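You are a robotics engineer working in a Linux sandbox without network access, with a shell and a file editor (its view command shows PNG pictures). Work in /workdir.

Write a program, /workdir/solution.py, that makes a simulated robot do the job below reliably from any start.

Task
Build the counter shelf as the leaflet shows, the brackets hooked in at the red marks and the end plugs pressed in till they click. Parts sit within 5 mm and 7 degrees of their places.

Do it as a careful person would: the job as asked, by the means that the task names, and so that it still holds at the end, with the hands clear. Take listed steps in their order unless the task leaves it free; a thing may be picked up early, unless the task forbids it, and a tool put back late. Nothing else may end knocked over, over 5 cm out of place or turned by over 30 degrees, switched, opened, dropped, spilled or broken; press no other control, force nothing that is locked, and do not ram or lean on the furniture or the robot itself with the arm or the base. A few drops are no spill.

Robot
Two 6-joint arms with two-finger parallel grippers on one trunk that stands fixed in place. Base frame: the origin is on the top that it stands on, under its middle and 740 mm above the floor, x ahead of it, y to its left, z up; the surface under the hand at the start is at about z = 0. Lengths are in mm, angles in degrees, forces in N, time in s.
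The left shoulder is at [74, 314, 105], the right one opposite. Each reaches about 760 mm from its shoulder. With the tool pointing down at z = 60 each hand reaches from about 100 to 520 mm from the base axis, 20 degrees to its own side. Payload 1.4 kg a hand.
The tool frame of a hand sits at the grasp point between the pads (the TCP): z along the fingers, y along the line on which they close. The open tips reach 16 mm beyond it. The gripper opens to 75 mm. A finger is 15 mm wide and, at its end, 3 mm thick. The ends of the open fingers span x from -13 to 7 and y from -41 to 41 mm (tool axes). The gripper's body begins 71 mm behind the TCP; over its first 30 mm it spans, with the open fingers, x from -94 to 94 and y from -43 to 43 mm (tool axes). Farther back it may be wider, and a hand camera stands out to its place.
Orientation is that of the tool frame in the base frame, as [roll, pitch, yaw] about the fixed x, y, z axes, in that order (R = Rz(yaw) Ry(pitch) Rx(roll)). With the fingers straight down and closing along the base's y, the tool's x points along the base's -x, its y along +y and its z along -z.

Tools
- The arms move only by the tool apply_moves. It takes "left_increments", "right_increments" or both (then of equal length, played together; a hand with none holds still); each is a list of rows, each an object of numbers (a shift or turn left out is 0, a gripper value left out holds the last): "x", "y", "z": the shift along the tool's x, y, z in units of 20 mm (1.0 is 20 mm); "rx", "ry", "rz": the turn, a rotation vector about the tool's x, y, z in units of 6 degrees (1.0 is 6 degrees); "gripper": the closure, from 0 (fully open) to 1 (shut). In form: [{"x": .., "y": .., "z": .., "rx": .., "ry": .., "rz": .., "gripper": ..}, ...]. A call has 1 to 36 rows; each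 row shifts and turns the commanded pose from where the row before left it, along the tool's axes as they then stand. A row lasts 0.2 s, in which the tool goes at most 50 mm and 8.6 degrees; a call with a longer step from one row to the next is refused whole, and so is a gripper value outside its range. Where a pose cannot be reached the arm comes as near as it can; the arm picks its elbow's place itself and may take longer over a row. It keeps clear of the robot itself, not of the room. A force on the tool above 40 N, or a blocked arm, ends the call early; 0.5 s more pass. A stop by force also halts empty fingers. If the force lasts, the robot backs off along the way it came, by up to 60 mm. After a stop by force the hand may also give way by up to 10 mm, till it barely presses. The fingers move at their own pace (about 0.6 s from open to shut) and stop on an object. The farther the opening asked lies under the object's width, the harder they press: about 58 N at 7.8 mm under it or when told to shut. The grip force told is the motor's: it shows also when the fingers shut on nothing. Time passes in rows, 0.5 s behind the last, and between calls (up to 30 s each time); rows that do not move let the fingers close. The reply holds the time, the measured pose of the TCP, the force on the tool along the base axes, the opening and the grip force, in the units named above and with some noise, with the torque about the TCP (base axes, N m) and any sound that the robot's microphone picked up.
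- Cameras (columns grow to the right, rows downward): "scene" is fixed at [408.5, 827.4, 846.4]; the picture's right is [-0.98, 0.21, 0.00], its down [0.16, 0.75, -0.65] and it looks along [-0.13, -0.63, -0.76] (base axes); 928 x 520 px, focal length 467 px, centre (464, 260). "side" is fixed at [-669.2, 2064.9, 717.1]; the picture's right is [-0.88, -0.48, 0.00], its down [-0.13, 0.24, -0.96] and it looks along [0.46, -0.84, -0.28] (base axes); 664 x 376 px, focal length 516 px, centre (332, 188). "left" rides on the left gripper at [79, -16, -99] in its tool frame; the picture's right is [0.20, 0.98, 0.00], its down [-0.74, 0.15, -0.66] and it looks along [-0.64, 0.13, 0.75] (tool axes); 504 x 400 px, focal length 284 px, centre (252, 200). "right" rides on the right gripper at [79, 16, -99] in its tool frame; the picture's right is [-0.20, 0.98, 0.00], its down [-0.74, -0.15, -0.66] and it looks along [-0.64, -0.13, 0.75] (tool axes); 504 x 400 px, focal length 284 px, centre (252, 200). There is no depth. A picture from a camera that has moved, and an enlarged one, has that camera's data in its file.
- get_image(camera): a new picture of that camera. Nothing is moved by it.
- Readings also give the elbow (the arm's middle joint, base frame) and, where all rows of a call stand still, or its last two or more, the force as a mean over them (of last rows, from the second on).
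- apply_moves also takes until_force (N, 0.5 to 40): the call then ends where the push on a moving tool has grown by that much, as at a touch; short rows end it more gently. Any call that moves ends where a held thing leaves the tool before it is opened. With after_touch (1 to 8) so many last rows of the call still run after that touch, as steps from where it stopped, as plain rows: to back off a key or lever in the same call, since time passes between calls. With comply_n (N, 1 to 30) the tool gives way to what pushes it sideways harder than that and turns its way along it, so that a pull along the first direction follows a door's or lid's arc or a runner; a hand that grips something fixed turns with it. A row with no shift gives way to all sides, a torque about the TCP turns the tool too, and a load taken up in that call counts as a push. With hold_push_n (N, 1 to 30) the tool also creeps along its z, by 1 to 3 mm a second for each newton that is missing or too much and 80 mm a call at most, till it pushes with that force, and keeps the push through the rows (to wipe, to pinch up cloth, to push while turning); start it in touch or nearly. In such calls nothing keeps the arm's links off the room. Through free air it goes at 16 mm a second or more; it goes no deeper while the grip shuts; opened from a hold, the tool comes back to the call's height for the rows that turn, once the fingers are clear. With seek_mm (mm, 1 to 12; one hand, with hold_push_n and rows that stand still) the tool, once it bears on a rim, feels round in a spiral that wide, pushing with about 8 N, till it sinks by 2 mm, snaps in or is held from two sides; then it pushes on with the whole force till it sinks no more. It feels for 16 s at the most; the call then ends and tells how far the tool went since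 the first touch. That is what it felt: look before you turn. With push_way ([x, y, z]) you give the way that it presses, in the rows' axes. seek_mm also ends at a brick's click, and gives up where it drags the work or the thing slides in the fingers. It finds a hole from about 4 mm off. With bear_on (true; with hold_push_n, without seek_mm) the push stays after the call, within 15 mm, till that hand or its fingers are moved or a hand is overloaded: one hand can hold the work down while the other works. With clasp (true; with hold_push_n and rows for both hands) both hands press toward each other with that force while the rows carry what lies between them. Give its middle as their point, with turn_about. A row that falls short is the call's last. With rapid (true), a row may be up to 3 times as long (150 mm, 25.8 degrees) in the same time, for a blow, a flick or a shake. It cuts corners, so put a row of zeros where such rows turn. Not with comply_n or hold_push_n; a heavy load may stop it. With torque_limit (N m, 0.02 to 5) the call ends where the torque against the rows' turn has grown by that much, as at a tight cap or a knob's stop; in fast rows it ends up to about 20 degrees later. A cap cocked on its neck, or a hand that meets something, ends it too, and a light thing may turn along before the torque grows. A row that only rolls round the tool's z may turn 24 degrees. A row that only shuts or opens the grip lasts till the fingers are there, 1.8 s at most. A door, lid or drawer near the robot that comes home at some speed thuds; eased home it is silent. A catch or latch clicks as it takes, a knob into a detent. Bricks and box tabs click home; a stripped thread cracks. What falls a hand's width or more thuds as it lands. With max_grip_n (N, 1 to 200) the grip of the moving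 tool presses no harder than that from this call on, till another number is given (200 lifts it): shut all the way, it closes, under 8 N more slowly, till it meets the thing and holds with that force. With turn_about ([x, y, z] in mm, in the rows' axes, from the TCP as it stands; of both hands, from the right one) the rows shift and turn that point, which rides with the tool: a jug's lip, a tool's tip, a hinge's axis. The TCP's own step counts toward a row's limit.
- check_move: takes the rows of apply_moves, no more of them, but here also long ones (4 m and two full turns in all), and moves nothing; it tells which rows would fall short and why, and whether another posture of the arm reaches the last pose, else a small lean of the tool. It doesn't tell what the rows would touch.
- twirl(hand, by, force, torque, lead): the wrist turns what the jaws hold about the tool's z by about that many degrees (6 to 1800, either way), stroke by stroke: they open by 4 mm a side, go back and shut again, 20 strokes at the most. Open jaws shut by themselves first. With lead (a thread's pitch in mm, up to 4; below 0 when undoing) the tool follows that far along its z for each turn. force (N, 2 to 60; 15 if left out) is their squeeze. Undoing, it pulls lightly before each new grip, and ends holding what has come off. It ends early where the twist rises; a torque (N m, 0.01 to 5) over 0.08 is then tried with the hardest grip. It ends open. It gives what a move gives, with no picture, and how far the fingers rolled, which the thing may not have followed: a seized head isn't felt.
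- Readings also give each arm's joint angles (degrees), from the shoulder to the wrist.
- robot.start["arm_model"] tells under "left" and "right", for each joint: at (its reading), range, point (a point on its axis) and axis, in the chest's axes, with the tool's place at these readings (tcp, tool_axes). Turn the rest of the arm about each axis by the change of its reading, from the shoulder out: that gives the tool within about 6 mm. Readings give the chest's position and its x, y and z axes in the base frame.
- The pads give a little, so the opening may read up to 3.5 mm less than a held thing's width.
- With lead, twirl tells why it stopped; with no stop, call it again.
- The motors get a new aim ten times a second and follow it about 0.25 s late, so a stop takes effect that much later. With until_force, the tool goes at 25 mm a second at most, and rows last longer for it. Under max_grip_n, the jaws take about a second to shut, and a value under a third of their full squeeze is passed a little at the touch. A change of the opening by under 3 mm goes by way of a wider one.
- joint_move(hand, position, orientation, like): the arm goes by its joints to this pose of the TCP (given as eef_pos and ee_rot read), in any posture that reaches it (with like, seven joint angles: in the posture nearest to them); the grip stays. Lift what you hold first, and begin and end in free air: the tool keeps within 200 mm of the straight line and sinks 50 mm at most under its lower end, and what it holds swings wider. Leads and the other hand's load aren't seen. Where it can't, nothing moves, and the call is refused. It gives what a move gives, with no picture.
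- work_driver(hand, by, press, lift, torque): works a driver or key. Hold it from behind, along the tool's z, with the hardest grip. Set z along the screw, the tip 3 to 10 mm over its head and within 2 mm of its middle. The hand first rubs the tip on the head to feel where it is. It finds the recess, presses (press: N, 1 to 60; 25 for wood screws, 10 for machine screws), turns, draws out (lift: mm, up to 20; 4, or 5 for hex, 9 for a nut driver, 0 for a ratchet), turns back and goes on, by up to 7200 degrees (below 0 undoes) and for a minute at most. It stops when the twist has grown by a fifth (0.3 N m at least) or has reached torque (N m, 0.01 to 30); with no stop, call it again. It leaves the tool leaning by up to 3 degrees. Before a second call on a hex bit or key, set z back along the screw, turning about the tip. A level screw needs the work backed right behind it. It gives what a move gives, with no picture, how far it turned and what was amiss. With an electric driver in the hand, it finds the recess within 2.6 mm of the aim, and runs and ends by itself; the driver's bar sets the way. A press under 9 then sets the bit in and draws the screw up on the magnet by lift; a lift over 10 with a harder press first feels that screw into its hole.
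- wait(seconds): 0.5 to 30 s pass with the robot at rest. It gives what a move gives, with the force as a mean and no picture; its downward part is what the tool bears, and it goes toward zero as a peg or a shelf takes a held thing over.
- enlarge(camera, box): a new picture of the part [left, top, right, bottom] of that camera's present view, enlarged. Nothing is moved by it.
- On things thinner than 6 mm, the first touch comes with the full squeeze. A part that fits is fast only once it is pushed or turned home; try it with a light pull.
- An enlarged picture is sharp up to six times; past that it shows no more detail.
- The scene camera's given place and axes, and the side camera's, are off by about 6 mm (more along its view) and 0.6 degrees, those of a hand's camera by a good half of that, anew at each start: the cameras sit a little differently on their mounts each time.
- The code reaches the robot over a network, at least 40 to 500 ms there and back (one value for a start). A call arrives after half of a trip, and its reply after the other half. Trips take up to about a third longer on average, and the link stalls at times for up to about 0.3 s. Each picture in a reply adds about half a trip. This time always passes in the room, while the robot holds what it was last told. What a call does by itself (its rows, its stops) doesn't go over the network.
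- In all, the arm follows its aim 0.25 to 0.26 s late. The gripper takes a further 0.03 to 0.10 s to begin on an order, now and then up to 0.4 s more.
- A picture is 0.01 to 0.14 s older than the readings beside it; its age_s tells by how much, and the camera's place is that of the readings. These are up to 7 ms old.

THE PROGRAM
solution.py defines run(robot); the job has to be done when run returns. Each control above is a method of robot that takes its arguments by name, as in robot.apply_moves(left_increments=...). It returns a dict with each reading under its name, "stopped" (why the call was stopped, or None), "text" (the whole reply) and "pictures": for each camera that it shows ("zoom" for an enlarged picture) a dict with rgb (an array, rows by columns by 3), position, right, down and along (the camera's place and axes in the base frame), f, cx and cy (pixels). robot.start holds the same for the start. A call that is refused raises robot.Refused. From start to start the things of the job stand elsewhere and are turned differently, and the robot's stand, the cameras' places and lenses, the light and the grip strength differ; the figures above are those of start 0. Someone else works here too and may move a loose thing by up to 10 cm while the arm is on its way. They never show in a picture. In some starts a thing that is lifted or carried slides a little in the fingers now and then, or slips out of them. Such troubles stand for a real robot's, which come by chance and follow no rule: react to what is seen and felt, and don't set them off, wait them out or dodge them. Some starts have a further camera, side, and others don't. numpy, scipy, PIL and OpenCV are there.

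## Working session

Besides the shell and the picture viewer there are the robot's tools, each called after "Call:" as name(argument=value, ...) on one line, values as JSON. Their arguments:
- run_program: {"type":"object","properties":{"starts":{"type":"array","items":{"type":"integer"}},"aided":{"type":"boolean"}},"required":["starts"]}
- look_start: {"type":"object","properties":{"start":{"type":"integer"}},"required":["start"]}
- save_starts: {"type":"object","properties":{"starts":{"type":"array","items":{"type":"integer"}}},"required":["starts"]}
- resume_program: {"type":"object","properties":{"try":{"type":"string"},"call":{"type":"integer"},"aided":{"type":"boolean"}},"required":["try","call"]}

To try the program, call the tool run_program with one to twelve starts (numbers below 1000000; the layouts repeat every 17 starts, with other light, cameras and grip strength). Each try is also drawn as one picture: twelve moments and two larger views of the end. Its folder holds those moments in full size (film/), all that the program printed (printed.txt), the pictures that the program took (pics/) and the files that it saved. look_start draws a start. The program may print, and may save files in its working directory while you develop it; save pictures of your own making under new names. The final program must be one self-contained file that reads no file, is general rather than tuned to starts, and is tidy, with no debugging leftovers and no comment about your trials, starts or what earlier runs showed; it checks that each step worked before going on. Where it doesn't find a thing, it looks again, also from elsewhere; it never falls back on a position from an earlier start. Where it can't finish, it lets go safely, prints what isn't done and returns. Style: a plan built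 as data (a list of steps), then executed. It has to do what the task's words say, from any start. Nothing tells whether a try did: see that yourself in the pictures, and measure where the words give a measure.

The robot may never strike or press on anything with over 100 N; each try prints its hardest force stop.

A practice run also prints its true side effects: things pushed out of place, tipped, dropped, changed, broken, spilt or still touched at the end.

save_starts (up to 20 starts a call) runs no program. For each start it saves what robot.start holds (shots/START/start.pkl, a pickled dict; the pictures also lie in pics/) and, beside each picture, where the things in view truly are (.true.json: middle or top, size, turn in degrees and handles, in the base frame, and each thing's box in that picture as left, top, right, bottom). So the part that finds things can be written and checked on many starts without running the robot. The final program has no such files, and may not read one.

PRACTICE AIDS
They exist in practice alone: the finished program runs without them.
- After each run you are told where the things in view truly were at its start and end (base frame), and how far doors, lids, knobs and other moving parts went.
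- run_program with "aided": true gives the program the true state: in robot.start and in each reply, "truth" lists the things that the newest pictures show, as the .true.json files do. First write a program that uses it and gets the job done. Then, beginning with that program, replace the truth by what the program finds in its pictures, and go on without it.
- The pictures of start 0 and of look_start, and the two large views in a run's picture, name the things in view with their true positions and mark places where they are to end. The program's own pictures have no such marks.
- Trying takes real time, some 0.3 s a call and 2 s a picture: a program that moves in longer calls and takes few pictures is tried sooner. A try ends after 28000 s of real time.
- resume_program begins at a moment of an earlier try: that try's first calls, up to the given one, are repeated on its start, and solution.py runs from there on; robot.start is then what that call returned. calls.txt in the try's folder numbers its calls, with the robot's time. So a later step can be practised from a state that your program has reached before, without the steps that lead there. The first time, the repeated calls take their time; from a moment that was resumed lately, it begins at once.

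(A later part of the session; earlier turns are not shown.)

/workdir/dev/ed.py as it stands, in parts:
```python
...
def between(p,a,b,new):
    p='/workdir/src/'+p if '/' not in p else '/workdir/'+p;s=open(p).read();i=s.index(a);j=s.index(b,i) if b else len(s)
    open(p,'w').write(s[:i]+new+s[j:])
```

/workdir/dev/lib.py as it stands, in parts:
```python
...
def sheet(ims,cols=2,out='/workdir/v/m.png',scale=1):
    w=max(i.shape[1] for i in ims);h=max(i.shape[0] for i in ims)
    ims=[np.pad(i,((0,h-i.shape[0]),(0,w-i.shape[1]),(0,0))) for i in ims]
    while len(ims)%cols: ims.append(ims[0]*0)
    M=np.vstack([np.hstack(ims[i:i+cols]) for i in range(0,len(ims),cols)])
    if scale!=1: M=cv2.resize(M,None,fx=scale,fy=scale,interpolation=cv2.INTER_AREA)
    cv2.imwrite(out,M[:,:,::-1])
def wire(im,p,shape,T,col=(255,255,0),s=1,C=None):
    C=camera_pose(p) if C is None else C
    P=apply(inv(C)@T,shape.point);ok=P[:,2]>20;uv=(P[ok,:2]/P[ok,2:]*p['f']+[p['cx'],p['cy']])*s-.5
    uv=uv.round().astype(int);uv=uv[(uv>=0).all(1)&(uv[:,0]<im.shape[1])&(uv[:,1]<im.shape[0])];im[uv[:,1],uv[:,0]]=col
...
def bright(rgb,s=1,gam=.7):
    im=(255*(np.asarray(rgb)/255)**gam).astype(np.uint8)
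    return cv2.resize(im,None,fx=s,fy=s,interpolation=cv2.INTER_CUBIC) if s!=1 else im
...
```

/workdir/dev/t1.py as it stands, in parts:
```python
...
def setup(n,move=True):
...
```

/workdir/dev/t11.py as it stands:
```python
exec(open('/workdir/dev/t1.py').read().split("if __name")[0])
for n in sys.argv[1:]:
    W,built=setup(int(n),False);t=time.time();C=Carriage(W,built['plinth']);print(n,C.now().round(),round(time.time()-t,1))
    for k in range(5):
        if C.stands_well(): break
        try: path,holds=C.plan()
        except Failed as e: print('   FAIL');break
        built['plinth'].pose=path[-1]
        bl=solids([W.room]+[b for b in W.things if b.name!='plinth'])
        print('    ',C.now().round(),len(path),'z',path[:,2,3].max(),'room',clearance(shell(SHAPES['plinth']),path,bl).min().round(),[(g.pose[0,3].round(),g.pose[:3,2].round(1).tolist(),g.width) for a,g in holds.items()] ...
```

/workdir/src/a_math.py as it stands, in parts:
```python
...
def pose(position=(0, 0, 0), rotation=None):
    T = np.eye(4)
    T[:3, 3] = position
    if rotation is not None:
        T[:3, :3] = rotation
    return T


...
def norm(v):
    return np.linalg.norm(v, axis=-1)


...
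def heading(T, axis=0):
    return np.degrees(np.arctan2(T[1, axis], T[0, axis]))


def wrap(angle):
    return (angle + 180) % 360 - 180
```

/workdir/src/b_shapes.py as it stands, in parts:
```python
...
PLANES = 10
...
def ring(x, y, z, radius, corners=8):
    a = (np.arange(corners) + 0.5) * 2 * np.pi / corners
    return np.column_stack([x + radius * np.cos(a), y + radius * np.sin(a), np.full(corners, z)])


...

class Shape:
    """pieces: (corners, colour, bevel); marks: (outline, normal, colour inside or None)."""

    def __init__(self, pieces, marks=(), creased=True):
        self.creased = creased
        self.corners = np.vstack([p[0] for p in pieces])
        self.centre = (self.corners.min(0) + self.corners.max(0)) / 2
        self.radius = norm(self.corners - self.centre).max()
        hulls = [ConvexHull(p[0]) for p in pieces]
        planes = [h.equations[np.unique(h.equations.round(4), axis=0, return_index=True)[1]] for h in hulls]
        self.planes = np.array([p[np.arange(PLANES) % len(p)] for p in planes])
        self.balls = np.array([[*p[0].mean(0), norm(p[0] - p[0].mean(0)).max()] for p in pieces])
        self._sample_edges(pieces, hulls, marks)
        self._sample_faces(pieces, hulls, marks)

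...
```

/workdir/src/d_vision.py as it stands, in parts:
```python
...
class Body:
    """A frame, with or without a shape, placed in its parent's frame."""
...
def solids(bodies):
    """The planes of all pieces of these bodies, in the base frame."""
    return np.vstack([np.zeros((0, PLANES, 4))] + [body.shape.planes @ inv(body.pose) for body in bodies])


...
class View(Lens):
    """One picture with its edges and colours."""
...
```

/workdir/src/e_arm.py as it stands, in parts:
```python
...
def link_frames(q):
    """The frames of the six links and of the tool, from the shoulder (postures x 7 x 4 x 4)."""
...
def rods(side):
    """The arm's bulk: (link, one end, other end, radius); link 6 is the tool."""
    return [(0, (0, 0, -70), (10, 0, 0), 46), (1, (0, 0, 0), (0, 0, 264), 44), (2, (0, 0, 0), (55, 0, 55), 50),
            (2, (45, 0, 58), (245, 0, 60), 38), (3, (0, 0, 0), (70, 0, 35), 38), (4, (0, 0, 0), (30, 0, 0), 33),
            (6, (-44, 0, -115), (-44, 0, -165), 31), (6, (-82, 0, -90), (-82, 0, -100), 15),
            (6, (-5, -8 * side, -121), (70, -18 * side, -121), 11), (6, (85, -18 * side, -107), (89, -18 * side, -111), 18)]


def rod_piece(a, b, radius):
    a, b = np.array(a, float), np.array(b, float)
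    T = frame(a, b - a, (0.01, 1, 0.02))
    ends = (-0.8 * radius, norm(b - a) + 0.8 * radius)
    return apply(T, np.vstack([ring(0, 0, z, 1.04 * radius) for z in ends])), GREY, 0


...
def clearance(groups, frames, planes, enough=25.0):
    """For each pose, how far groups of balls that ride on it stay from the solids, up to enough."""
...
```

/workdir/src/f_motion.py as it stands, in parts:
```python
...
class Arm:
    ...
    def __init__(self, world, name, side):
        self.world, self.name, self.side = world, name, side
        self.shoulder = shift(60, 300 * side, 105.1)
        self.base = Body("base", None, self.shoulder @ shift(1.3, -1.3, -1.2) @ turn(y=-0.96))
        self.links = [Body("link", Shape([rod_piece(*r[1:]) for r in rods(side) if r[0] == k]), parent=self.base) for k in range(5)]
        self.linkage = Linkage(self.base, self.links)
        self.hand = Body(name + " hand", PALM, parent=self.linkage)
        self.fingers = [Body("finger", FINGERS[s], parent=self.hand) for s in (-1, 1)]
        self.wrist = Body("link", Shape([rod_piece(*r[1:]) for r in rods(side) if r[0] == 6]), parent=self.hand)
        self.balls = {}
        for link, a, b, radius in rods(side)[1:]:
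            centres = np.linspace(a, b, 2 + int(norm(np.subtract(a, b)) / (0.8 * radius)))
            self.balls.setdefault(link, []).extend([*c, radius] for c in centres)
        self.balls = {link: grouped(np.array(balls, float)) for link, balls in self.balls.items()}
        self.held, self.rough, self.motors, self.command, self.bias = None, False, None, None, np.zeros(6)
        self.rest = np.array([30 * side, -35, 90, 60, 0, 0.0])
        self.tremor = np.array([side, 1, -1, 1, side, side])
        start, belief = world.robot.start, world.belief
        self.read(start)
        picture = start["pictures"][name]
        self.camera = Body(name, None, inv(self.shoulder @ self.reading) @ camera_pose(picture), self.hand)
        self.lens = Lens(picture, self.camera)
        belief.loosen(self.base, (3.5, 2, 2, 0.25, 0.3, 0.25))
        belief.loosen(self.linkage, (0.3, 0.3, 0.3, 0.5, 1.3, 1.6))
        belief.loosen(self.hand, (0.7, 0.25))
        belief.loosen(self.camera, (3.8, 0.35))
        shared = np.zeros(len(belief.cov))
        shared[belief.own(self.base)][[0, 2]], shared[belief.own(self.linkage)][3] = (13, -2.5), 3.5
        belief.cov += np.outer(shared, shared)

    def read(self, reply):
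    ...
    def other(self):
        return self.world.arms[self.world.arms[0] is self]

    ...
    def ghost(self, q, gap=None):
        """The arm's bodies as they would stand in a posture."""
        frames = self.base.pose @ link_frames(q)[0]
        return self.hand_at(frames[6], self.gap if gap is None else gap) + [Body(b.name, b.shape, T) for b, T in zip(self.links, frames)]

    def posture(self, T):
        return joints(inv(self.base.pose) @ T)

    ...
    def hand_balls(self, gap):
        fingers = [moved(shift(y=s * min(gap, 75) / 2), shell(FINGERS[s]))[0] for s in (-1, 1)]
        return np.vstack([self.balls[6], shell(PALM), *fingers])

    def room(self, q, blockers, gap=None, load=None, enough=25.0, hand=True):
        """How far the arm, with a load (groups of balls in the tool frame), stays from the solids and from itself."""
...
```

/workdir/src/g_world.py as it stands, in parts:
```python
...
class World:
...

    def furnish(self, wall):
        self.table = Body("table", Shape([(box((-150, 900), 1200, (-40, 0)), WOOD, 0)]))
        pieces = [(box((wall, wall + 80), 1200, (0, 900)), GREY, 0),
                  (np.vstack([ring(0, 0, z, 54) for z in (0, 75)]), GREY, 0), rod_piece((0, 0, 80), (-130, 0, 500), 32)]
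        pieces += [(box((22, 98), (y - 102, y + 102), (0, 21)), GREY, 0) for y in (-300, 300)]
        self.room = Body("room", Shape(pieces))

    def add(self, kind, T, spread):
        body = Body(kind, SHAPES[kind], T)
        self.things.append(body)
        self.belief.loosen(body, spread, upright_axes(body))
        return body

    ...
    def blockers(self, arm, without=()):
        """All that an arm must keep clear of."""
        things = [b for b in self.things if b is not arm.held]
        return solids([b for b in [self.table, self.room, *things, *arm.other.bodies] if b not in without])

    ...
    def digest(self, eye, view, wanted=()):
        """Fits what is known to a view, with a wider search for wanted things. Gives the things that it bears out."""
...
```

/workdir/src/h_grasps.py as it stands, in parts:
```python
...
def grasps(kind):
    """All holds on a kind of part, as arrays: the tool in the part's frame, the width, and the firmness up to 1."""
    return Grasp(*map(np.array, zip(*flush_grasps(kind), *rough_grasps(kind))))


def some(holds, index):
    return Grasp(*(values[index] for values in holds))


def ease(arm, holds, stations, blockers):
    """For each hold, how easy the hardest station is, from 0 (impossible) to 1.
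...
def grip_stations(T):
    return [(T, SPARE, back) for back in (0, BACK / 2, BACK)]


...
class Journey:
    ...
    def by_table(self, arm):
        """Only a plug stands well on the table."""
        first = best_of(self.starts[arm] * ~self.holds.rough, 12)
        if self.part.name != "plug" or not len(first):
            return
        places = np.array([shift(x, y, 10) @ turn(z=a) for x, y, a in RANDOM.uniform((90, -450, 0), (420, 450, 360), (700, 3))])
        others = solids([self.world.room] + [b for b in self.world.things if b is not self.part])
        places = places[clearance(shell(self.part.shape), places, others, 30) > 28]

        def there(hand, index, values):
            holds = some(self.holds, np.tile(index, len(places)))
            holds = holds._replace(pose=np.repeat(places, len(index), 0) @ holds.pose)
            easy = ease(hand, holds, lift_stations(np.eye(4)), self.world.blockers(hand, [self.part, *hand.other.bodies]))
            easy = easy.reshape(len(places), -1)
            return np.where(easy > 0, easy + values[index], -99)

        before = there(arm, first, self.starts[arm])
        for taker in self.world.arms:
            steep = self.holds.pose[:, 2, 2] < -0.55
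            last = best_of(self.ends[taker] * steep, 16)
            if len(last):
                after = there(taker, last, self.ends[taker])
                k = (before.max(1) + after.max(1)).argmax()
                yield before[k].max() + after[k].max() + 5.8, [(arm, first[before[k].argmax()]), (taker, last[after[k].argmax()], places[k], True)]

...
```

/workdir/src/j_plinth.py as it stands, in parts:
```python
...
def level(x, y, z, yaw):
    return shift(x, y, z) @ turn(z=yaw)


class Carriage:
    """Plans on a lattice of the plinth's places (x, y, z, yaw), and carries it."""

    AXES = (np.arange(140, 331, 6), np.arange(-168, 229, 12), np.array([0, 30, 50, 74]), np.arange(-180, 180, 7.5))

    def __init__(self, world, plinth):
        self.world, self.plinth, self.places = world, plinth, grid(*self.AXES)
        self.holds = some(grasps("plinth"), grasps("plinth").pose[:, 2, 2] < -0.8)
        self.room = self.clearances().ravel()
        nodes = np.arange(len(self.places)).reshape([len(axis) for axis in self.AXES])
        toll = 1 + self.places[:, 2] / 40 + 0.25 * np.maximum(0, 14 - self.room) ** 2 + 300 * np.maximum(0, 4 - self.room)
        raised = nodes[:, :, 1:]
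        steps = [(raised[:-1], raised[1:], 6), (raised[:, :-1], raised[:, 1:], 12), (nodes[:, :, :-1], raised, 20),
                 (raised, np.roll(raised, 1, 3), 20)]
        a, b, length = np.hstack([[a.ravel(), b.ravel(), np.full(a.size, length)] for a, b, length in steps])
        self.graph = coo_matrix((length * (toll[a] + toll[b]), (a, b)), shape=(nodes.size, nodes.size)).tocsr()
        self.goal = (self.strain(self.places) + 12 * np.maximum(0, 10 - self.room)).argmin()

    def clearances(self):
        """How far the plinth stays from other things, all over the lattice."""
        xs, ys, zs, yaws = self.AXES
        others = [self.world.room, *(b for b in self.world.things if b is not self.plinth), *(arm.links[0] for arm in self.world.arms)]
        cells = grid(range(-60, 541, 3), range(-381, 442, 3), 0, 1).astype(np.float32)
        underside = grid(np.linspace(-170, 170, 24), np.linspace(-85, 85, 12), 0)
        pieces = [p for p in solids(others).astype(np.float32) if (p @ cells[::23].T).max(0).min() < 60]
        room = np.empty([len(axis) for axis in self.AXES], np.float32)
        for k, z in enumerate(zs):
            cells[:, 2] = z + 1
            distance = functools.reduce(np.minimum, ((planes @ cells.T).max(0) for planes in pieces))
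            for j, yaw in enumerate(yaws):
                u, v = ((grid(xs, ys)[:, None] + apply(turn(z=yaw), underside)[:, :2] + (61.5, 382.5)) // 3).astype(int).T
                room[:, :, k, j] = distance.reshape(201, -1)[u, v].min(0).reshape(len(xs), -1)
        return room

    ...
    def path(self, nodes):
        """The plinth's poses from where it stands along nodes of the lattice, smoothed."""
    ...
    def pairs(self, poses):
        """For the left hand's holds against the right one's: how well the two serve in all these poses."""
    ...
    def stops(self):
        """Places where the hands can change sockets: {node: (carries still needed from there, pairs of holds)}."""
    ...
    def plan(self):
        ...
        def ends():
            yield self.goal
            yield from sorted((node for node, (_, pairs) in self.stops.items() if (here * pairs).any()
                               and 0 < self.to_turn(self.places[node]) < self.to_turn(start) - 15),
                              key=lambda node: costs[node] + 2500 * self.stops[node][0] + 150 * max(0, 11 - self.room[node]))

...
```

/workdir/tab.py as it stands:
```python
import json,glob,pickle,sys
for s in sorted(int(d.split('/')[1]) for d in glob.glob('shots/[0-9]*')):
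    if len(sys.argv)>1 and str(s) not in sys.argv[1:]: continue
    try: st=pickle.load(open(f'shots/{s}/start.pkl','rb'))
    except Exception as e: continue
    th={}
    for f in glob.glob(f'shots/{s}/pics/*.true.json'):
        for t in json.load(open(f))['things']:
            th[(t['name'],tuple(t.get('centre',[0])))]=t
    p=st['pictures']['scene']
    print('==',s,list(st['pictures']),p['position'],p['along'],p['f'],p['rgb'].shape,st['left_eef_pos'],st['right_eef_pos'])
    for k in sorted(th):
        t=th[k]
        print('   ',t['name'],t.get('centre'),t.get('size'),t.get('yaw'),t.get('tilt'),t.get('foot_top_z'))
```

```bash
cd /workdir && export OMP_NUM_THREADS=1 && cat > dev/t12.py <<'E'
exec(open('/workdir/dev/t1.py').read().split("if __name")[0])
W,built=setup(int(sys.argv[1]),False);P=built['plinth'];L,R=W.arms
H=some(grasps("plinth"), grasps("plinth").pose[:, 2, 2] < -0.8);s=H.pose[:,0,3]>0
T=level(*map(float,sys.argv[2].split(',')))
e=[ease(a,H,grip_stations(T),W.blockers(a,[P,*a.other.bodies]))>0 for a in W.arms]
I,J=np.nonzero(e[0]&~s)[0],np.nonzero(e[1]&s)[0]
for a,K in((L,I),(R,J)):
    for k in K: G=T@H.pose[k];print(a.name,G[:3,3].round(),'z',G[:3,2].round(1),'x',G[:3,0].round(1),a.posture(G).round())
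for i in I:
    fr=L.base.pose@link_frames(L.posture(T@H.pose[i]))
    print([ (lambda g:[int(clearance(b,fr[:,k],solids(g),60)[0]) for k,b in((6,L.hand_balls(55)),(4,L.balls[4]),(3,L.balls[3]),(2,L.balls[2]))])(R.ghost(R.posture(T@H.pose[j]),55)) for j in J[::2]])
E
python3 dev/t12.py 6 230,0,0,180
```

```text
left [350. -54.  58.] z [-0.  -0.2 -1. ] x [ 0.   1.  -0.2] [-52.  45.  57.  71.  -7.  38.]
left [350. -53.  58.] z [-0.  -0.3 -0.9] x [ 0.   0.9 -0.3] [-49.  36.  73.  56. -14.  39.]
left [350. -52.  57.] z [-0.  -0.5 -0.9] x [ 0.   0.9 -0.5] [-46.  29.  86.  43. -21.  39.]
left [349. -55.  58.] z [ 0.2 -0.  -1. ] x [-1.   0.  -0.2] [-49.  45.  57.  72.   7. -49.]
left [348. -55.  58.] z [ 0.3 -0.  -0.9] x [-0.9  0.  -0.3] [-52.  37.  70.  60.  15. -51.]
left [347. -55.  57.] z [ 0.5 -0.  -0.9] x [-0.9  0.  -0.5] [-56.  31.  81.  50.  24. -52.]
right [110. -58.  57.] z [ 0.   0.5 -0.9] x [-0.  -0.9 -0.5] [ 76. -21. 139.  33.   8. -12.]
right [110. -57.  58.] z [ 0.   0.3 -0.9] x [-0.  -0.9 -0.3] [ 77. -12. 130.  42.   5. -11.]
right [110. -56.  58.] z [ 0.   0.2 -1. ] x [-0.  -1.  -0.2] [ 79.  -2. 121.  51.   3. -11.]
right [110. -55.  58.] z [ 0.  0. -1.] x [-0. -1. -0.] [ 80.   7. 113.  61.   1. -10.]
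right [110. -54.  58.] z [-0.  -0.2 -1. ] x [-0.  -1.   0.2] [ 81.  16. 104.  70.  -1.  -9.]
right [113. -55.  57.] z [-0.5  0.  -0.9] x [-0.9  0.   0.5] [ 55.  17. 112.  70.  25.  50.]
right [112. -55.  58.] z [-0.3  0.  -0.9] x [ 0.9 -0.  -0.3] [  74.   -0.  119.   67.   20. -107.]
right [112. -55.  58.] z [-0.3  0.  -0.9] x [-0.9  0.   0.3] [ 59.  11. 115.  66.  18.  57.]
right [111. -55.  58.] z [-0.2  0.  -1. ] x [ 1.  -0.  -0.2] [ 81.  -3. 121.  63.  11. -99.]
right [111. -55.  58.] z [-0.2  0.  -1. ] x [-1.   0.   0.2] [ 63.   5. 117.  62.  10.  63.]
right [110. -55.  58.] z [-0.  0. -1.] x [-1.  0.  0.] [ 69.   1. 120.  60.   1.  69.]
[[60, 60, 60, 7], [60, 60, 60, 51], [60, 60, 60, 18], [34, 60, 60, 40], [41, 60, 60, 60], [11, 59, 60, 33]]
[[60, 60, 60, 16], [60, 60, 60, 60], [60, 60, 60, 28], [35, 58, 60, 53], [42, 60, 60, 60], [10, 60, 60, 42]]
[[60, 60, 60, 18], [60, 60, 60, 60], [60, 60, 60, 40], [37, 60, 60, 60], [41, 60, 60, 60], [11, 57, 60, 54]]
[[36, 60, 60, 5], [34, 60, 60, 59], [36, 60, 60, 23], [-16, 60, 60, 48], [-12, 60, 60, 60], [13, 59, 60, 42]]
[[30, 60, 60, 17], [29, 60, 60, 51], [31, 60, 60, 21], [-34, 52, 60, 42], [-13, 60, 60, 60], [3, 60, 60, 33]]
[[28, 60, 60, 24], [28, 60, 60, 48], [31, 60, 60, 21], [-26, 36, 53, 33], [-3, 44, 57, 52], [-8, 57, 44, 17]]
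```

```bash
cd /workdir && export OMP_NUM_THREADS=1 && python3 - <<'E'
import sys;sys.path.insert(0,'/workdir/dev');from ed import *
sub('b_shapes.py','''        planes = [h.equations[np.unique(h.equations.round(4), axis=0, return_index=True)[1]] for h in hulls]
        self.planes = np.array([p[np.arange(PLANES) % len(p)] for p in planes])
''','''        self.planes = np.array([bounding_planes(hull) for hull in hulls])
''','''class Shape:
''','''def bounding_planes(hull):
    """The faces of a convex piece, and further planes that touch it along its sharpest edges."""
    faces = hull.equations
    a, b = np.repeat(faces, 3, 0), faces[hull.neighbors.ravel()]
    blunt = (a + b) / norm((a + b)[:, :3])[:, None]
    planes = np.vstack([faces, blunt[np.argsort((a * b)[:, :3].sum(1))]])
    first = np.sort(np.unique(planes.round(4) + 0.0, axis=0, return_index=True)[1])
    return planes[first[:PLANES]]


class Shape:
''')
sub('j_plinth.py','(node for node, (_, pairs) in self.stops.items() if (here * pairs).any()','(node for node, (count, pairs) in self.stops.items() if count < 9 and (here * pairs).any()')
E
(python3 dev/t11.py 1 5 6 4  & python3 dev/t11.py 11 13 15  > /tmp/b; wait; cat /tmp/b); (python3 dev/t1.py 3 4 9 15 & python3 dev/t1.py 7 6 5 8; wait)
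```

```text
1 [221.  68.   0.  95.] 2.5
     [230.   0.   0. 180.] 62 z 50.0 room 10.0 [((120.0), [0.0, 0.0, -1.0], (30.7)), ((-120.0), [0.0, -0.2, -1.0], (37.0))] 4
     [314.  24.   0. -90.] 100 z 30.0 room 10.0 [((-120.0), [0.0, 0.3, -0.9], (37.0)), ((120.0), [0.0, 0.0, -1.0], (30.7))] 4
5 [250.  97.   0.  79.] 2.6
     [230.   0.   0. 180.] 60 z 50.0 room 10.0 [((120.0), [0.0, 0.0, -1.0], (30.7)), ((-120.0), [0.0, -0.2, -1.0], (37.0))] 4
     [314.  24.   0. -90.] 100 z 30.0 room 10.0 [((-120.0), [0.0, 0.5, -0.9], (37.0)), ((120.0), [0.0, 0.0, -1.0], (30.7))] 4
6 [273.  39.   0. 102.] 2.5
     [230.   0.   0. 180.] 76 z 50.0 room 10.0 [((120.0), [0.0, 0.0, -1.0], (30.7)), ((-120.0), [0.0, -0.3, -0.9], (37.0))] 4
     [314.  24.   0. -90.] 96 z 50.0 room 10.0 [((-120.0), [0.0, 0.5, -0.9], (37.0)), ((120.0), [0.0, 0.0, -1.0], (30.7))] 4
4 [ 274.  193.    0. -103.] 2.5
     [320. 120.   0. -90.] 40 z 30.0 room 10.0 [((-120.0), [0.0, 0.2, -1.0], (37.0)), ((120.0), [0.0, 0.5, -0.9], (37.0))] 3
11 [239.   8.   0.  64.] 2.6
     [218.  96.   0.  15.] 46 z 50.0 room 11.0 [((120.0), [0.0, -0.5, -0.9], (37.0)), ((-120.0), [0.0, 0.5, -0.9], (37.0))] 4
     [224. -72.   0. -15.] 54 z 30.0 room 11.0 [((120.0), [0.0, -0.5, -0.9], (37.0)), ((-120.0), [0.0, 0.5, -0.9], (37.0))] 5
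     [308.   0.   0. -90.] 72 z 50.0 room 9.0 [((-120.0), [0.0, 0.0, -1.0], (30.7)), ((120.0), [0.0, 0.2, -1.0], (37.0))] 5
13 [232. -39.   0. 112.] 2.6
     [230. -48.   0. 180.] 56 z 50.0 room 10.0 [((120.0), [0.0, 0.3, -0.9], (37.0)), ((-120.0), [0.0, -0.3, -0.9], (37.0))] 4
     [314.   0.   0. -90.] 92 z 50.0 room 10.0 [((-120.0), [0.0, 0.5, -0.9], (37.0)), ((121.0), [-0.2, 0.0, -1.0], (30.7))] 4
15 [190. -20.   0.  75.] 2.5
   FAIL
3   up:L   up:R   br:L   br:R   bo:L   ra:L   br:L   br:RL  bo:RL  ra:RL  pl:Ll  pl:Rr  7
7   up:R   up:L   br:L   br:R   bo:L   ra:L   br:L   br:--- bo:RLR ra:R   pl:Ll  pl:Rr  11
4   up:R   up:L   br:L   br:R   bo:LR  ra:L   br:L   br:R   bo:RLR ra:R   pl:Ll  pl:--- 7
9   up:R   up:L   br:L   br:R   bo:L   ra:L   br:L   br:R   bo:RLR ra:RLR pl:L   pl:Lr  6
6   up:R   up:L   br:L   br:R   bo:L   ra:L   br:RLR br:lR  bo:RL  ra:RL  pl:Rl  pl:Lr  10
5   up:R   up:L   br:L   br:R   bo:L   ra:L   br:--- br:--- bo:RLR ra:R   pl:L   pl:Rr  5
15  up:L   up:R   br:L   br:R   bo:LRL ra:R   br:L   br:R   bo:R   ra:LR  pl:Ll  pl:Rr  9
8   up:R   up:L   br:L   br:R   bo:R   ra:R   br:RLR br:--- bo:LR  ra:LR  pl:Rl  pl:Lr  8
```

```bash
cd /workdir && ls shots/15/pics/ && python3 tab.py 15 | cut -c1-120
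```

```text
000_left.json
000_left.png
000_left.true.json
000_right.json
000_right.png
000_right.true.json
000_scene.json
000_scene.png
000_scene.true.json
000_side.json
000_side.png
000_side.true.json
== 15 ['scene', 'right', 'left', 'side'] [-349.9  571.3  818.4] [ 0.5572 -0.4971 -0.6652] 587.5 (520, 928, 3) [400.0, 29
    end plug [163.0, -499.0, 12.0] [26.0, 20.0, 24.0] 140.0 0 [0.0, 24.0]
    end plug [224.0, 343.0, 20.0] [26.0, 20.0, 24.0] -37.0 0 [8.0, 32.0]
    front rail [342.0, 485.0, 6.0] [240.0, 12.0, 28.0] 153.0 90 [0.0, 12.0]
    front rail [350.0, -397.0, 24.0] [240.0, 12.0, 28.0] 0.0 0 [10.0, 38.0]
    hook bracket [262.0, -346.0, 35.0] [14.0, 115.0, 54.0] -91.0 0 [8.0, 62.0]
    hook bracket [263.0, 283.0, 35.0] [14.0, 115.0, 54.0] -90.0 0 [8.0, 62.0]
    hook bracket [417.0, -348.0, 35.0] [14.0, 115.0, 54.0] -90.0 0 [8.0, 62.0]
    hook bracket [418.0, 283.0, 35.0] [14.0, 115.0, 54.0] -90.0 0 [8.0, 62.0]
    shelf board [328.0, -453.0, 56.0] [320.0, 96.0, 16.0] 0.0 90 [8.0, 104.0]
    shelf board [331.0, 390.0, 56.0] [320.0, 96.0, 16.0] -180.0 90 [8.0, 104.0]
    shelf parts tray [330.0, -372.0, 21.0] [220.0, 340.0, 41.0] -90.0 0 [0.0, 41.0]
    shelf parts tray [331.0, 308.0, 21.0] [220.0, 340.0, 41.0] -90.0 0 [0.0, 41.0]
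    shelf plinth [190.0, -20.0, 35.0] [340.0, 170.0, 69.0] 75.0 0 [0.0, 69.0]
    slotted upright [331.0, -292.0, 28.0] [26.0, 20.0, 280.0] -90.0 90 [18.0, 38.0]
    slotted upright [331.0, 230.0, 28.0] [26.0, 20.0, 280.0] -90.0 90 [18.0, 38.0]
    teal t-shirt [111.0, -769.0, 44.0] None None None None
```

View /workdir/shots/15/pics/000_scene.png

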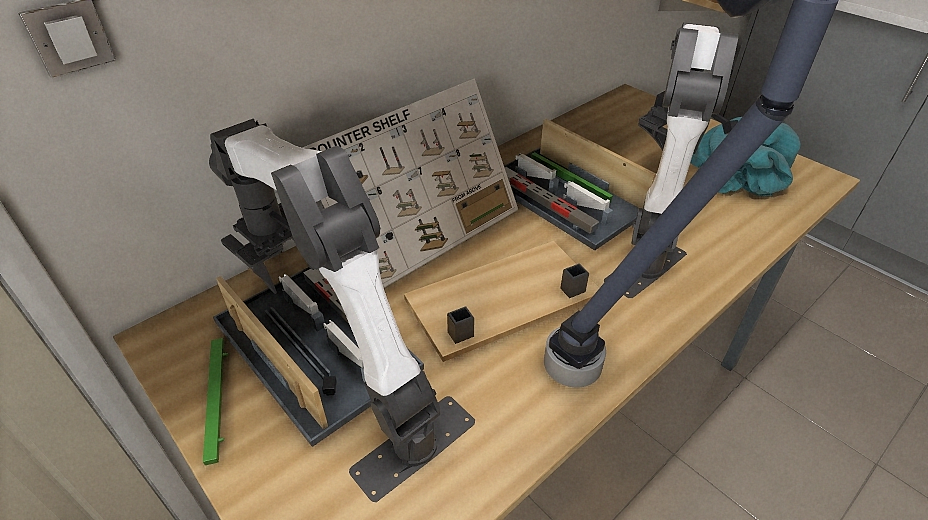

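```bash
cd /workdir && export OMP_NUM_THREADS=1 && cat > dev/t14.py <<'E'
exec(open('/workdir/dev/t1.py').read().split("if __name")[0])
n=int(sys.argv[1]);W,built=setup(n,False);p=W.robot.start['pictures']['scene']
for a in W.arms: a.read(W.robot.start)
v=View(p,W.camera);W.digest(W,v)
s=2;im=bright(p['rgb'],s)
for b in [W.room]+[b for b in W.things if b.name in('leaflet','plinth')]+[a.links[0] for a in W.arms]: wire(im,p,b.shape,b.pose,s=s,C=W.camera.pose)
x0,y0,x1,y1=map(int,sys.argv[2:6]);sheet([im[y0*s:y1*s,x0*s:x1*s]],1)
E
python3 dev/t14.py 15 280 60 720 510
```

```text
(no output)
```

View /workdir/v/m.png

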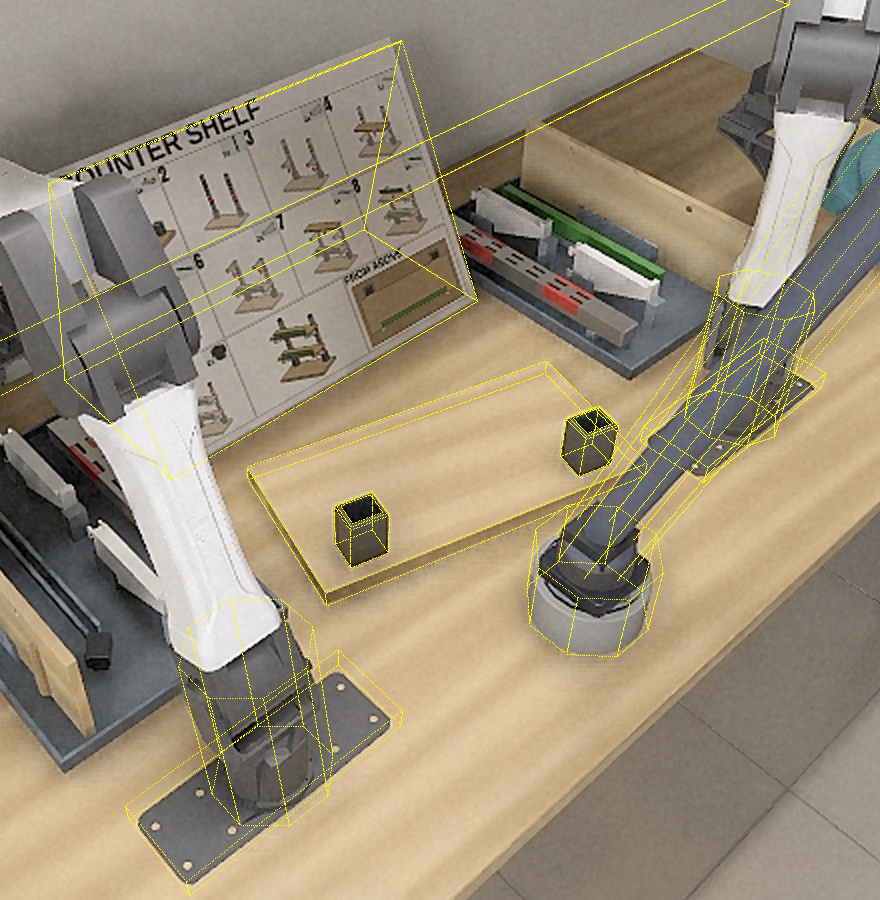

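```bash
cd /workdir && export OMP_NUM_THREADS=1 && cat > dev/t12.py <<'E'
exec(open('/workdir/dev/t1.py').read().split("if __name")[0])
W,built=setup(int(sys.argv[1]),False);P=built['plinth'];L,R=W.arms
C=Carriage(W,P)
for lim in (-.8,-.45):
  C.holds=H=some(grasps("plinth"), grasps("plinth").pose[:, 2, 2] < lim);s=H.pose[:,0,3]>0
  for yaw in np.r_[120:233:7.5]:
    out=f'{wrap(yaw):6}'
    for ys in (1,-1):
        m=np.nonzero((C.places[:,2]==0)&(C.places[:,3]==wrap(yaw))&(C.places[:,1]*ys>=0))[0];k=m[C.room[m].argmax()];p=C.pairs([level(*C.places[k])])
        m2=np.nonzero((C.places[:,2]==50)&(C.places[:,3]==wrap(yaw))&(C.places[:,1]*ys>=0))[0];k2=m2[C.room[m2].argmax()]
        out+=f' | {C.places[k,:2]} room {C.room[k]:.0f} pairs {(p[s]>0).sum()} {(p[~s]>0).sum()}  z50: {C.places[k2,:2]} {C.room[k2]:.0f}'
    print(out)
E
python3 dev/t12.py 15
```

```text
 120.0 | [170.   0.] room 9 pairs 131 0  z50: [194.   0.] 30 | [188. -12.] room 15 pairs 164 0  z50: [194.   0.] 30
 127.5 | [176.  24.] room 11 pairs 164 0  z50: [176.  48.] 29 | [182.   0.] room 7 pairs 147 0  z50: [194.   0.] 18
 135.0 | [176.  24.] room 5 pairs 158 1  z50: [176.  60.] 29 | [ 170. -144.] room -0 pairs 57 0  z50: [ 188. -144.] 13
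 142.5 | [140.   0.] room -1 pairs 0 0  z50: [176.  72.] 19 | [ 176. -144.] room -0 pairs 102 0  z50: [ 188. -144.] 13
 150.0 | [140.   0.] room -1 pairs 0 0  z50: [182.  72.] 14 | [ 140. -168.] room -1 pairs 13 0  z50: [ 182. -156.] 13
 157.5 | [140.   0.] room -1 pairs 0 0  z50: [170.  96.] 16 | [ 140. -168.] room -1 pairs 0 0  z50: [ 188. -168.] 10
 165.0 | [140.   0.] room -1 pairs 0 0  z50: [158. 120.] 18 | [ 140. -168.] room -1 pairs 0 0  z50: [ 188. -168.] 12
 172.5 | [140.   0.] room -1 pairs 0 0  z50: [140. 132.] 13 | [ 140. -168.] room -1 pairs 0 6  z50: [ 170. -168.] 13
-180.0 | [140.   0.] room -1 pairs 0 0  z50: [158. 156.] 13 | [ 140. -168.] room -1 pairs 0 3  z50: [ 158. -156.] 16
-172.5 | [140.   0.] room -1 pairs 0 0  z50: [194. 156.] 12 | [ 140. -156.] room -1 pairs 0 0  z50: [ 182. -132.] 19
-165.0 | [140.   0.] room -1 pairs 62 94  z50: [200. 120.] 2 | [ 140. -144.] room -1 pairs 0 0  z50: [ 164. -120.] 19
-157.5 | [140.   0.] room -1 pairs 45 132  z50: [194. 120.] 1 | [ 140. -132.] room -1 pairs 0 0  z50: [ 146. -108.] 16
-150.0 | [140.   0.] room -1 pairs 34 179  z50: [194. 108.] 1 | [ 140. -108.] room -1 pairs 0 0  z50: [164. -84.] 14
-142.5 | [176. 144.] room -0 pairs 1 82  z50: [194. 108.] -3 | [140. -84.] room -1 pairs 0 59  z50: [176. -72.] 22
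-135.0 | [170. 144.] room -0 pairs 1 175  z50: [200.   0.] 7 | [176. -24.] room 5 pairs 0 205  z50: [176. -60.] 29
-127.5 | [182.   0.] room 7 pairs 0 217  z50: [194.   0.] 18 | [176. -24.] room 15 pairs 0 201  z50: [164. -60.] 30
 120.0 | [170.   0.] room 9 pairs 347 0  z50: [194.   0.] 30 | [188. -12.] room 15 pairs 356 0  z50: [194.   0.] 30
 127.5 | [176.  24.] room 11 pairs 417 0  z50: [176.  48.] 29 | [182.   0.] room 7 pairs 399 6  z50: [194.   0.] 18
 135.0 | [176.  24.] room 5 pairs 397 4  z50: [176.  60.] 29 | [ 170. -144.] room -0 pairs 92 34  z50: [ 188. -144.] 13
 142.5 | [140.   0.] room -1 pairs 0 0  z50: [176.  72.] 19 | [ 176. -144.] room -0 pairs 168 15  z50: [ 188. -144.] 13
 150.0 | [140.   0.] room -1 pairs 0 0  z50: [182.  72.] 14 | [ 140. -168.] room -1 pairs 13 15  z50: [ 182. -156.] 13
 157.5 | [140.   0.] room -1 pairs 0 0  z50: [170.  96.] 16 | [ 140. -168.] room -1 pairs 0 27  z50: [ 188. -168.] 10
 165.0 | [140.   0.] room -1 pairs 0 0  z50: [158. 120.] 18 | [ 140. -168.] room -1 pairs 0 24  z50: [ 188. -168.] 12
 172.5 | [140.   0.] room -1 pairs 0 0  z50: [140. 132.] 13 | [ 140. -168.] room -1 pairs 0 18  z50: [ 170. -168.] 13
-180.0 | [140.   0.] room -1 pairs 0 0  z50: [158. 156.] 13 | [ 140. -168.] room -1 pairs 0 9  z50: [ 158. -156.] 16
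-172.5 | [140.   0.] room -1 pairs 0 0  z50: [194. 156.] 12 | [ 140. -156.] room -1 pairs 0 0  z50: [ 182. -132.] 19
-165.0 | [140.   0.] room -1 pairs 127 176  z50: [200. 120.] 2 | [ 140. -144.] room -1 pairs 0 0  z50: [ 164. -120.] 19
-157.5 | [140.   0.] room -1 pairs 105 203  z50: [194. 120.] 1 | [ 140. -132.] room -1 pairs 0 0  z50: [ 146. -108.] 16
-150.0 | [140.   0.] room -1 pairs 80 297  z50: [194. 108.] 1 | [ 140. -108.] room -1 pairs 0 0  z50: [164. -84.] 14
-142.5 | [176. 144.] room -0 pairs 14 178  z50: [194. 108.] -3 | [140. -84.] room -1 pairs 0 73  z50: [176. -72.] 22
-135.0 | [170. 144.] room -0 pairs 5 284  z50: [200.   0.] 7 | [176. -24.] room 5 pairs 0 285  z50: [176. -60.] 29
-127.5 | [182.   0.] room 7 pairs 0 322  z50: [194.   0.] 18 | [176. -24.] room 15 pairs 0 282  z50: [164. -60.] 30
```

```bash
cd /workdir && export OMP_NUM_THREADS=1 && python3 - <<'E'
import sys;sys.path.insert(0,'/workdir/dev');from ed import *
between('g_world.py','    def furnish(','    def add(','''    def furnish(self, wall):
        plates = [(box((22, 98), (y - 102, y + 102), (0, 4)), GREY, 0) for y in (-300, 300)]
        self.table = Body("table", Shape([(box((-150, 900), 1200, (-40, 0)), WOOD, 0), *plates]))
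        self.room = Body("room", Shape([(box((wall, wall + 80), 1200, (0, 900)), GREY, 0), rod_piece((0, 0, 80), (-130, 0, 500), 30),
                                        (np.vstack([ring(0, 0, z, 53) for z in (0, 72)]), GREY, 0)]))

''')
sub('f_motion.py','for r in rods(side) if r[0] == k]), parent=self.base)','for r in rods(side) if r[0] == k]), parent=self.base)')
sub('h_grasps.py','RANDOM.uniform((90, -450, 0)','RANDOM.uniform((120, -450, 0)')
sub('j_plinth.py','np.array([0, 30, 50, 74])','np.array([0, 30, 50, 74, 98])')
E
sed -i 's/if not r: break//' dev/t11.py; python3 dev/t11.py 15 & python3 dev/t11.py 11 13 1 > /tmp/b; wait; cat /tmp/b
```

```text
15 [190. -20.   0.  75.] 3.5
     [ 164. -120.    0.   15.] 52 z 50.0 room 14.0 [((120.0), [0.0, -0.5, -0.9], (37.0)), ((-120.0), [0.0, 0.0, -1.0], (30.7))] 5
   FAIL
11 [239.   8.   0.  64.] 3.6
     [224. -96.   0.  15.] 44 z 30.0 room 14.0 [((120.0), [0.0, -0.5, -0.9], (37.0)), ((-120.0), [0.0, 0.3, -0.9], (37.0))] 6
     [308.   0.   0. -90.] 84 z 50.0 room 10.0 [((-120.0), [0.0, 0.0, -1.0], (30.7)), ((120.0), [0.0, 0.3, -0.9], (37.0))] 6
13 [232. -39.   0. 112.] 3.3
     [ 206. -108.    0.   15.] 54 z 30.0 room 14.0 [((120.0), [0.0, -0.2, -1.0], (37.0)), ((-120.0), [0.0, 0.0, -1.0], (30.7))] 5
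     [314.   0.   0. -90.] 98 z 50.0 room 12.0 [((-120.0), [0.0, 0.0, -1.0], (30.7)), ((120.0), [0.0, 0.3, -0.9], (37.0))] 6
1 [221.  68.   0.  95.] 3.3
     [ 212.  120.    0. -165.] 48 z 30.0 room 12.0 [((120.0), [0.0, -0.0, -1.0], (37.0)), ((-120.0), [0.0, -0.5, -0.9], (37.0))] 6
     [314.  24.   0. -90.] 78 z 30.0 room 11.0 [((-120.0), [0.0, 0.2, -1.0], (37.0)), ((120.0), [0.0, 0.0, -1.0], (30.7))] 6
```

```bash
cd /workdir && export OMP_NUM_THREADS=1 && cat > dev/t12.py <<'E'
exec(open('/workdir/dev/t1.py').read().split("if __name")[0])
W,built=setup(int(sys.argv[1]),False);P=built['plinth'];L,R=W.arms
C=Carriage(W,P);H=C.holds
for k,(n,p) in C.stops.items(): 
    s=H.pose[:,0,3]>0;print(C.places[k,[0,1,3]].astype(int),n,round(C.room[k]),(p[s]>0).sum(),(p[~s]>0).sum(),end=' | ')
print()
P.pose=level(*map(float,sys.argv[2].split(',')));away=C.places-C.now();turned=abs(wrap(away[:,3]))
costs,previous=dijkstra(C.graph,False,norm(np.c_[away[:,:3],3*turned]).argmin(),True);nodes=[C.goal]
while previous[nodes[0]]>=0: nodes.insert(0,previous[nodes[0]])
path=C.path(nodes);s=H.pose[:,0,3]>0;acc=1
for T in path[::7]:
    e=[ease(a,H,[(T,0,0)],W.blockers(a,[P,*a.other.bodies]))>0 for a in W.arms];v=C.pairs([T])>0;acc=acc*v
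    print(T[:3,3].round(),round(heading(T)),e[0][~s].sum(),e[1][s].sum(),v[~s].sum(),acc[~s].sum())
E
python3 dev/t12.py 15 164,-120,0,15
```

```text
[266   0 -90] 0 12 0 130 | [ 176  -48 -120] 1 25 0 198 | [ 176  -12 -120] 1 20 0 239 | [194 -48 -60] 1 8 0 273 | [188 -12 -60] 1 15 0 256 | [140  48 -60] 1 6 0 187 | [ 170  -48 -135] 1 12 0 189 | [ 170  -36 -135] 1 10 0 204 | [170  36 -45] 1 10 0 213 | [170  48 -45] 1 12 0 183 | [ 158  -84 -150] 1 11 0 59 | [152  84 -30] 1 10 0 37 | [ 164 -120 -165] 10 12 0 0 | [152 108 -15] 2 6 0 4 | [ 182 -144 -180] 1 11 0 2 | [ 170 -144    0] 1 11 33 95 | [ 164 -120   15] 1 12 119 51 | [152 108 165] 1 6 85 28 | [158 -84  30] 2 11 155 31 | [152  84 150] 2 10 157 21 | [170 -48  45] 2 12 178 11 | [170 -36  45] 2 10 170 14 | [170  36 135] 2 10 174 0 | [170  48 135] 2 12 181 0 | 
[ 164. -120.    0.] 15 10 13 51 51
[ 171. -120.   30.] 15 11 12 29 29
[ 181. -108.   49.] 15 11 10 24 24
[ 195. -108.   75.] 15 10 10 22 1
[ 206. -108.   98.] 9 3 8 12 0
[ 206. -108.   98.] -17 6 8 12 0
[ 206. -108.   98.] -43 11 11 21 0
[ 206. -108.   88.] -66 14 16 9 0
[206. -87.  50.] -68 19 19 205 0
[213. -72.  30.] -68 19 19 236 0
[228. -72.  30.] -75 16 19 206 0
[244. -72.  30.] -82 13 18 161 0
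[259. -72.  30.] -90 10 17 107 0
[266. -45.  30.] -90 11 15 112 0
[266.  -5.  26.] -90 13 13 130 0
```

```bash
cd /workdir && export OMP_NUM_THREADS=1 && python3 - <<'E'
import sys;sys.path.insert(0,'/workdir/dev');from ed import *
sub('j_plinth.py','np.array([0, 30, 50, 74, 98])','np.array([0, 30, 50, 74])','np.arange(-168, 229, 12)','np.arange(-192, 229, 12)','range(-381, 442, 3)','range(-405, 442, 3)','(61.5, 382.5)','(61.5, 406.5)',
'toll = 1 + self.places[:, 2] / 40 + 0.25','toll = 1 + (self.places[:, 2] / 35) ** 3 + 0.2')
E
python3 dev/t11.py 15 5 6 & python3 dev/t11.py 11 13 1 > /tmp/b; wait; cat /tmp/b
```

```text
15 [190. -20.   0.  75.] 2.9
     [ 164. -120.    0.   15.] 48 z 30.0 room 13.0 [((120.0), [0.0, -0.5, -0.9], (37.0)), ((-120.0), [0.0, 0.0, -1.0], (30.7))] 4
     [266.   0.   0. -90.] 126 z 50.0 room 8.0 [((-120.0), [0.0, 0.0, -1.0], (30.7)), ((120.0), [0.0, 0.2, -1.0], (37.0))] 5
5 [250.  97.   0.  79.] 2.9
     [182. 108.   0. 165.] 54 z 30.0 room 13.0 [((120.0), [0.0, 0.0, -1.0], (30.7)), ((-120.0), [0.0, -0.2, -1.0], (37.0))] 5
     [ 212.  120.    0. -165.] 36 z 30.0 room 12.0 [((119.0), [0.2, 0.0, -1.0], (30.7)), ((-120.0), [0.0, -0.5, -0.9], (37.0))] 6
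     [ 212.  108.    0. -150.] 14 z 30.0 room 13.0 [((-120.0), [0.0, 0.2, -1.0], (37.0)), ((120.0), [0.0, -0.5, -0.9], (37.0))] 6
     [314.  24.   0. -90.] 72 z 30.0 room 12.0 [((-120.0), [0.0, 0.2, -1.0], (37.0)), ((121.0), [-0.2, 0.0, -1.0], (30.7))] 6
6 [273.  39.   0. 102.] 2.9
     [212. 108.   0. 165.] 56 z 30.0 room 12.0 [((120.0), [0.0, 0.0, -1.0], (30.7)), ((-120.0), [0.0, -0.3, -0.9], (37.0))] 5
     [ 212.  120.    0. -165.] 26 z 30.0 room 12.0 [((120.0), [0.0, 0.3, -0.9], (37.0)), ((-120.0), [0.0, -0.5, -0.9], (37.0))] 5
     [314.  24.   0. -90.] 78 z 30.0 room 11.0 [((-120.0), [0.0, 0.2, -1.0], (37.0)), ((120.0), [0.0, 0.0, -1.0], (30.7))] 5
11 [239.   8.   0.  64.] 3.2
     [224. -96.   0.  15.] 44 z 30.0 room 14.0 [((120.0), [0.0, -0.5, -0.9], (37.0)), ((-120.0), [0.0, 0.3, -0.9], (37.0))] 6
     [308.   0.   0. -90.] 88 z 50.0 room 10.0 [((-120.0), [0.0, 0.0, -1.0], (30.7)), ((120.0), [0.0, 0.3, -0.9], (37.0))] 6
13 [232. -39.   0. 112.] 3.1
     [ 206. -108.    0.   15.] 54 z 30.0 room 14.0 [((120.0), [0.0, -0.2, -1.0], (37.0)), ((-121.0), [0.2, 0.0, -1.0], (30.7))] 5
     [314.   0.   0. -90.] 98 z 50.0 room 12.0 [((-120.0), [0.0, 0.0, -1.0], (30.7)), ((120.0), [0.0, 0.3, -0.9], (37.0))] 6
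1 [221.  68.   0.  95.] 2.9
     [176. 108.   0. 165.] 46 z 30.0 room 13.0 [((120.0), [0.0, 0.0, -1.0], (30.7)), ((-120.0), [0.0, -0.2, -1.0], (37.0))] 5
     [ 212.  120.    0. -165.] 38 z 30.0 room 12.0 [((119.0), [0.2, 0.0, -1.0], (30.7)), ((-120.0), [0.0, -0.5, -0.9], (37.0))] 5
     [314.  24.   0. -90.] 78 z 30.0 room 11.0 [((-120.0), [0.0, 0.2, -1.0], (37.0)), ((120.0), [0.0, 0.0, -1.0], (30.7))] 6
```

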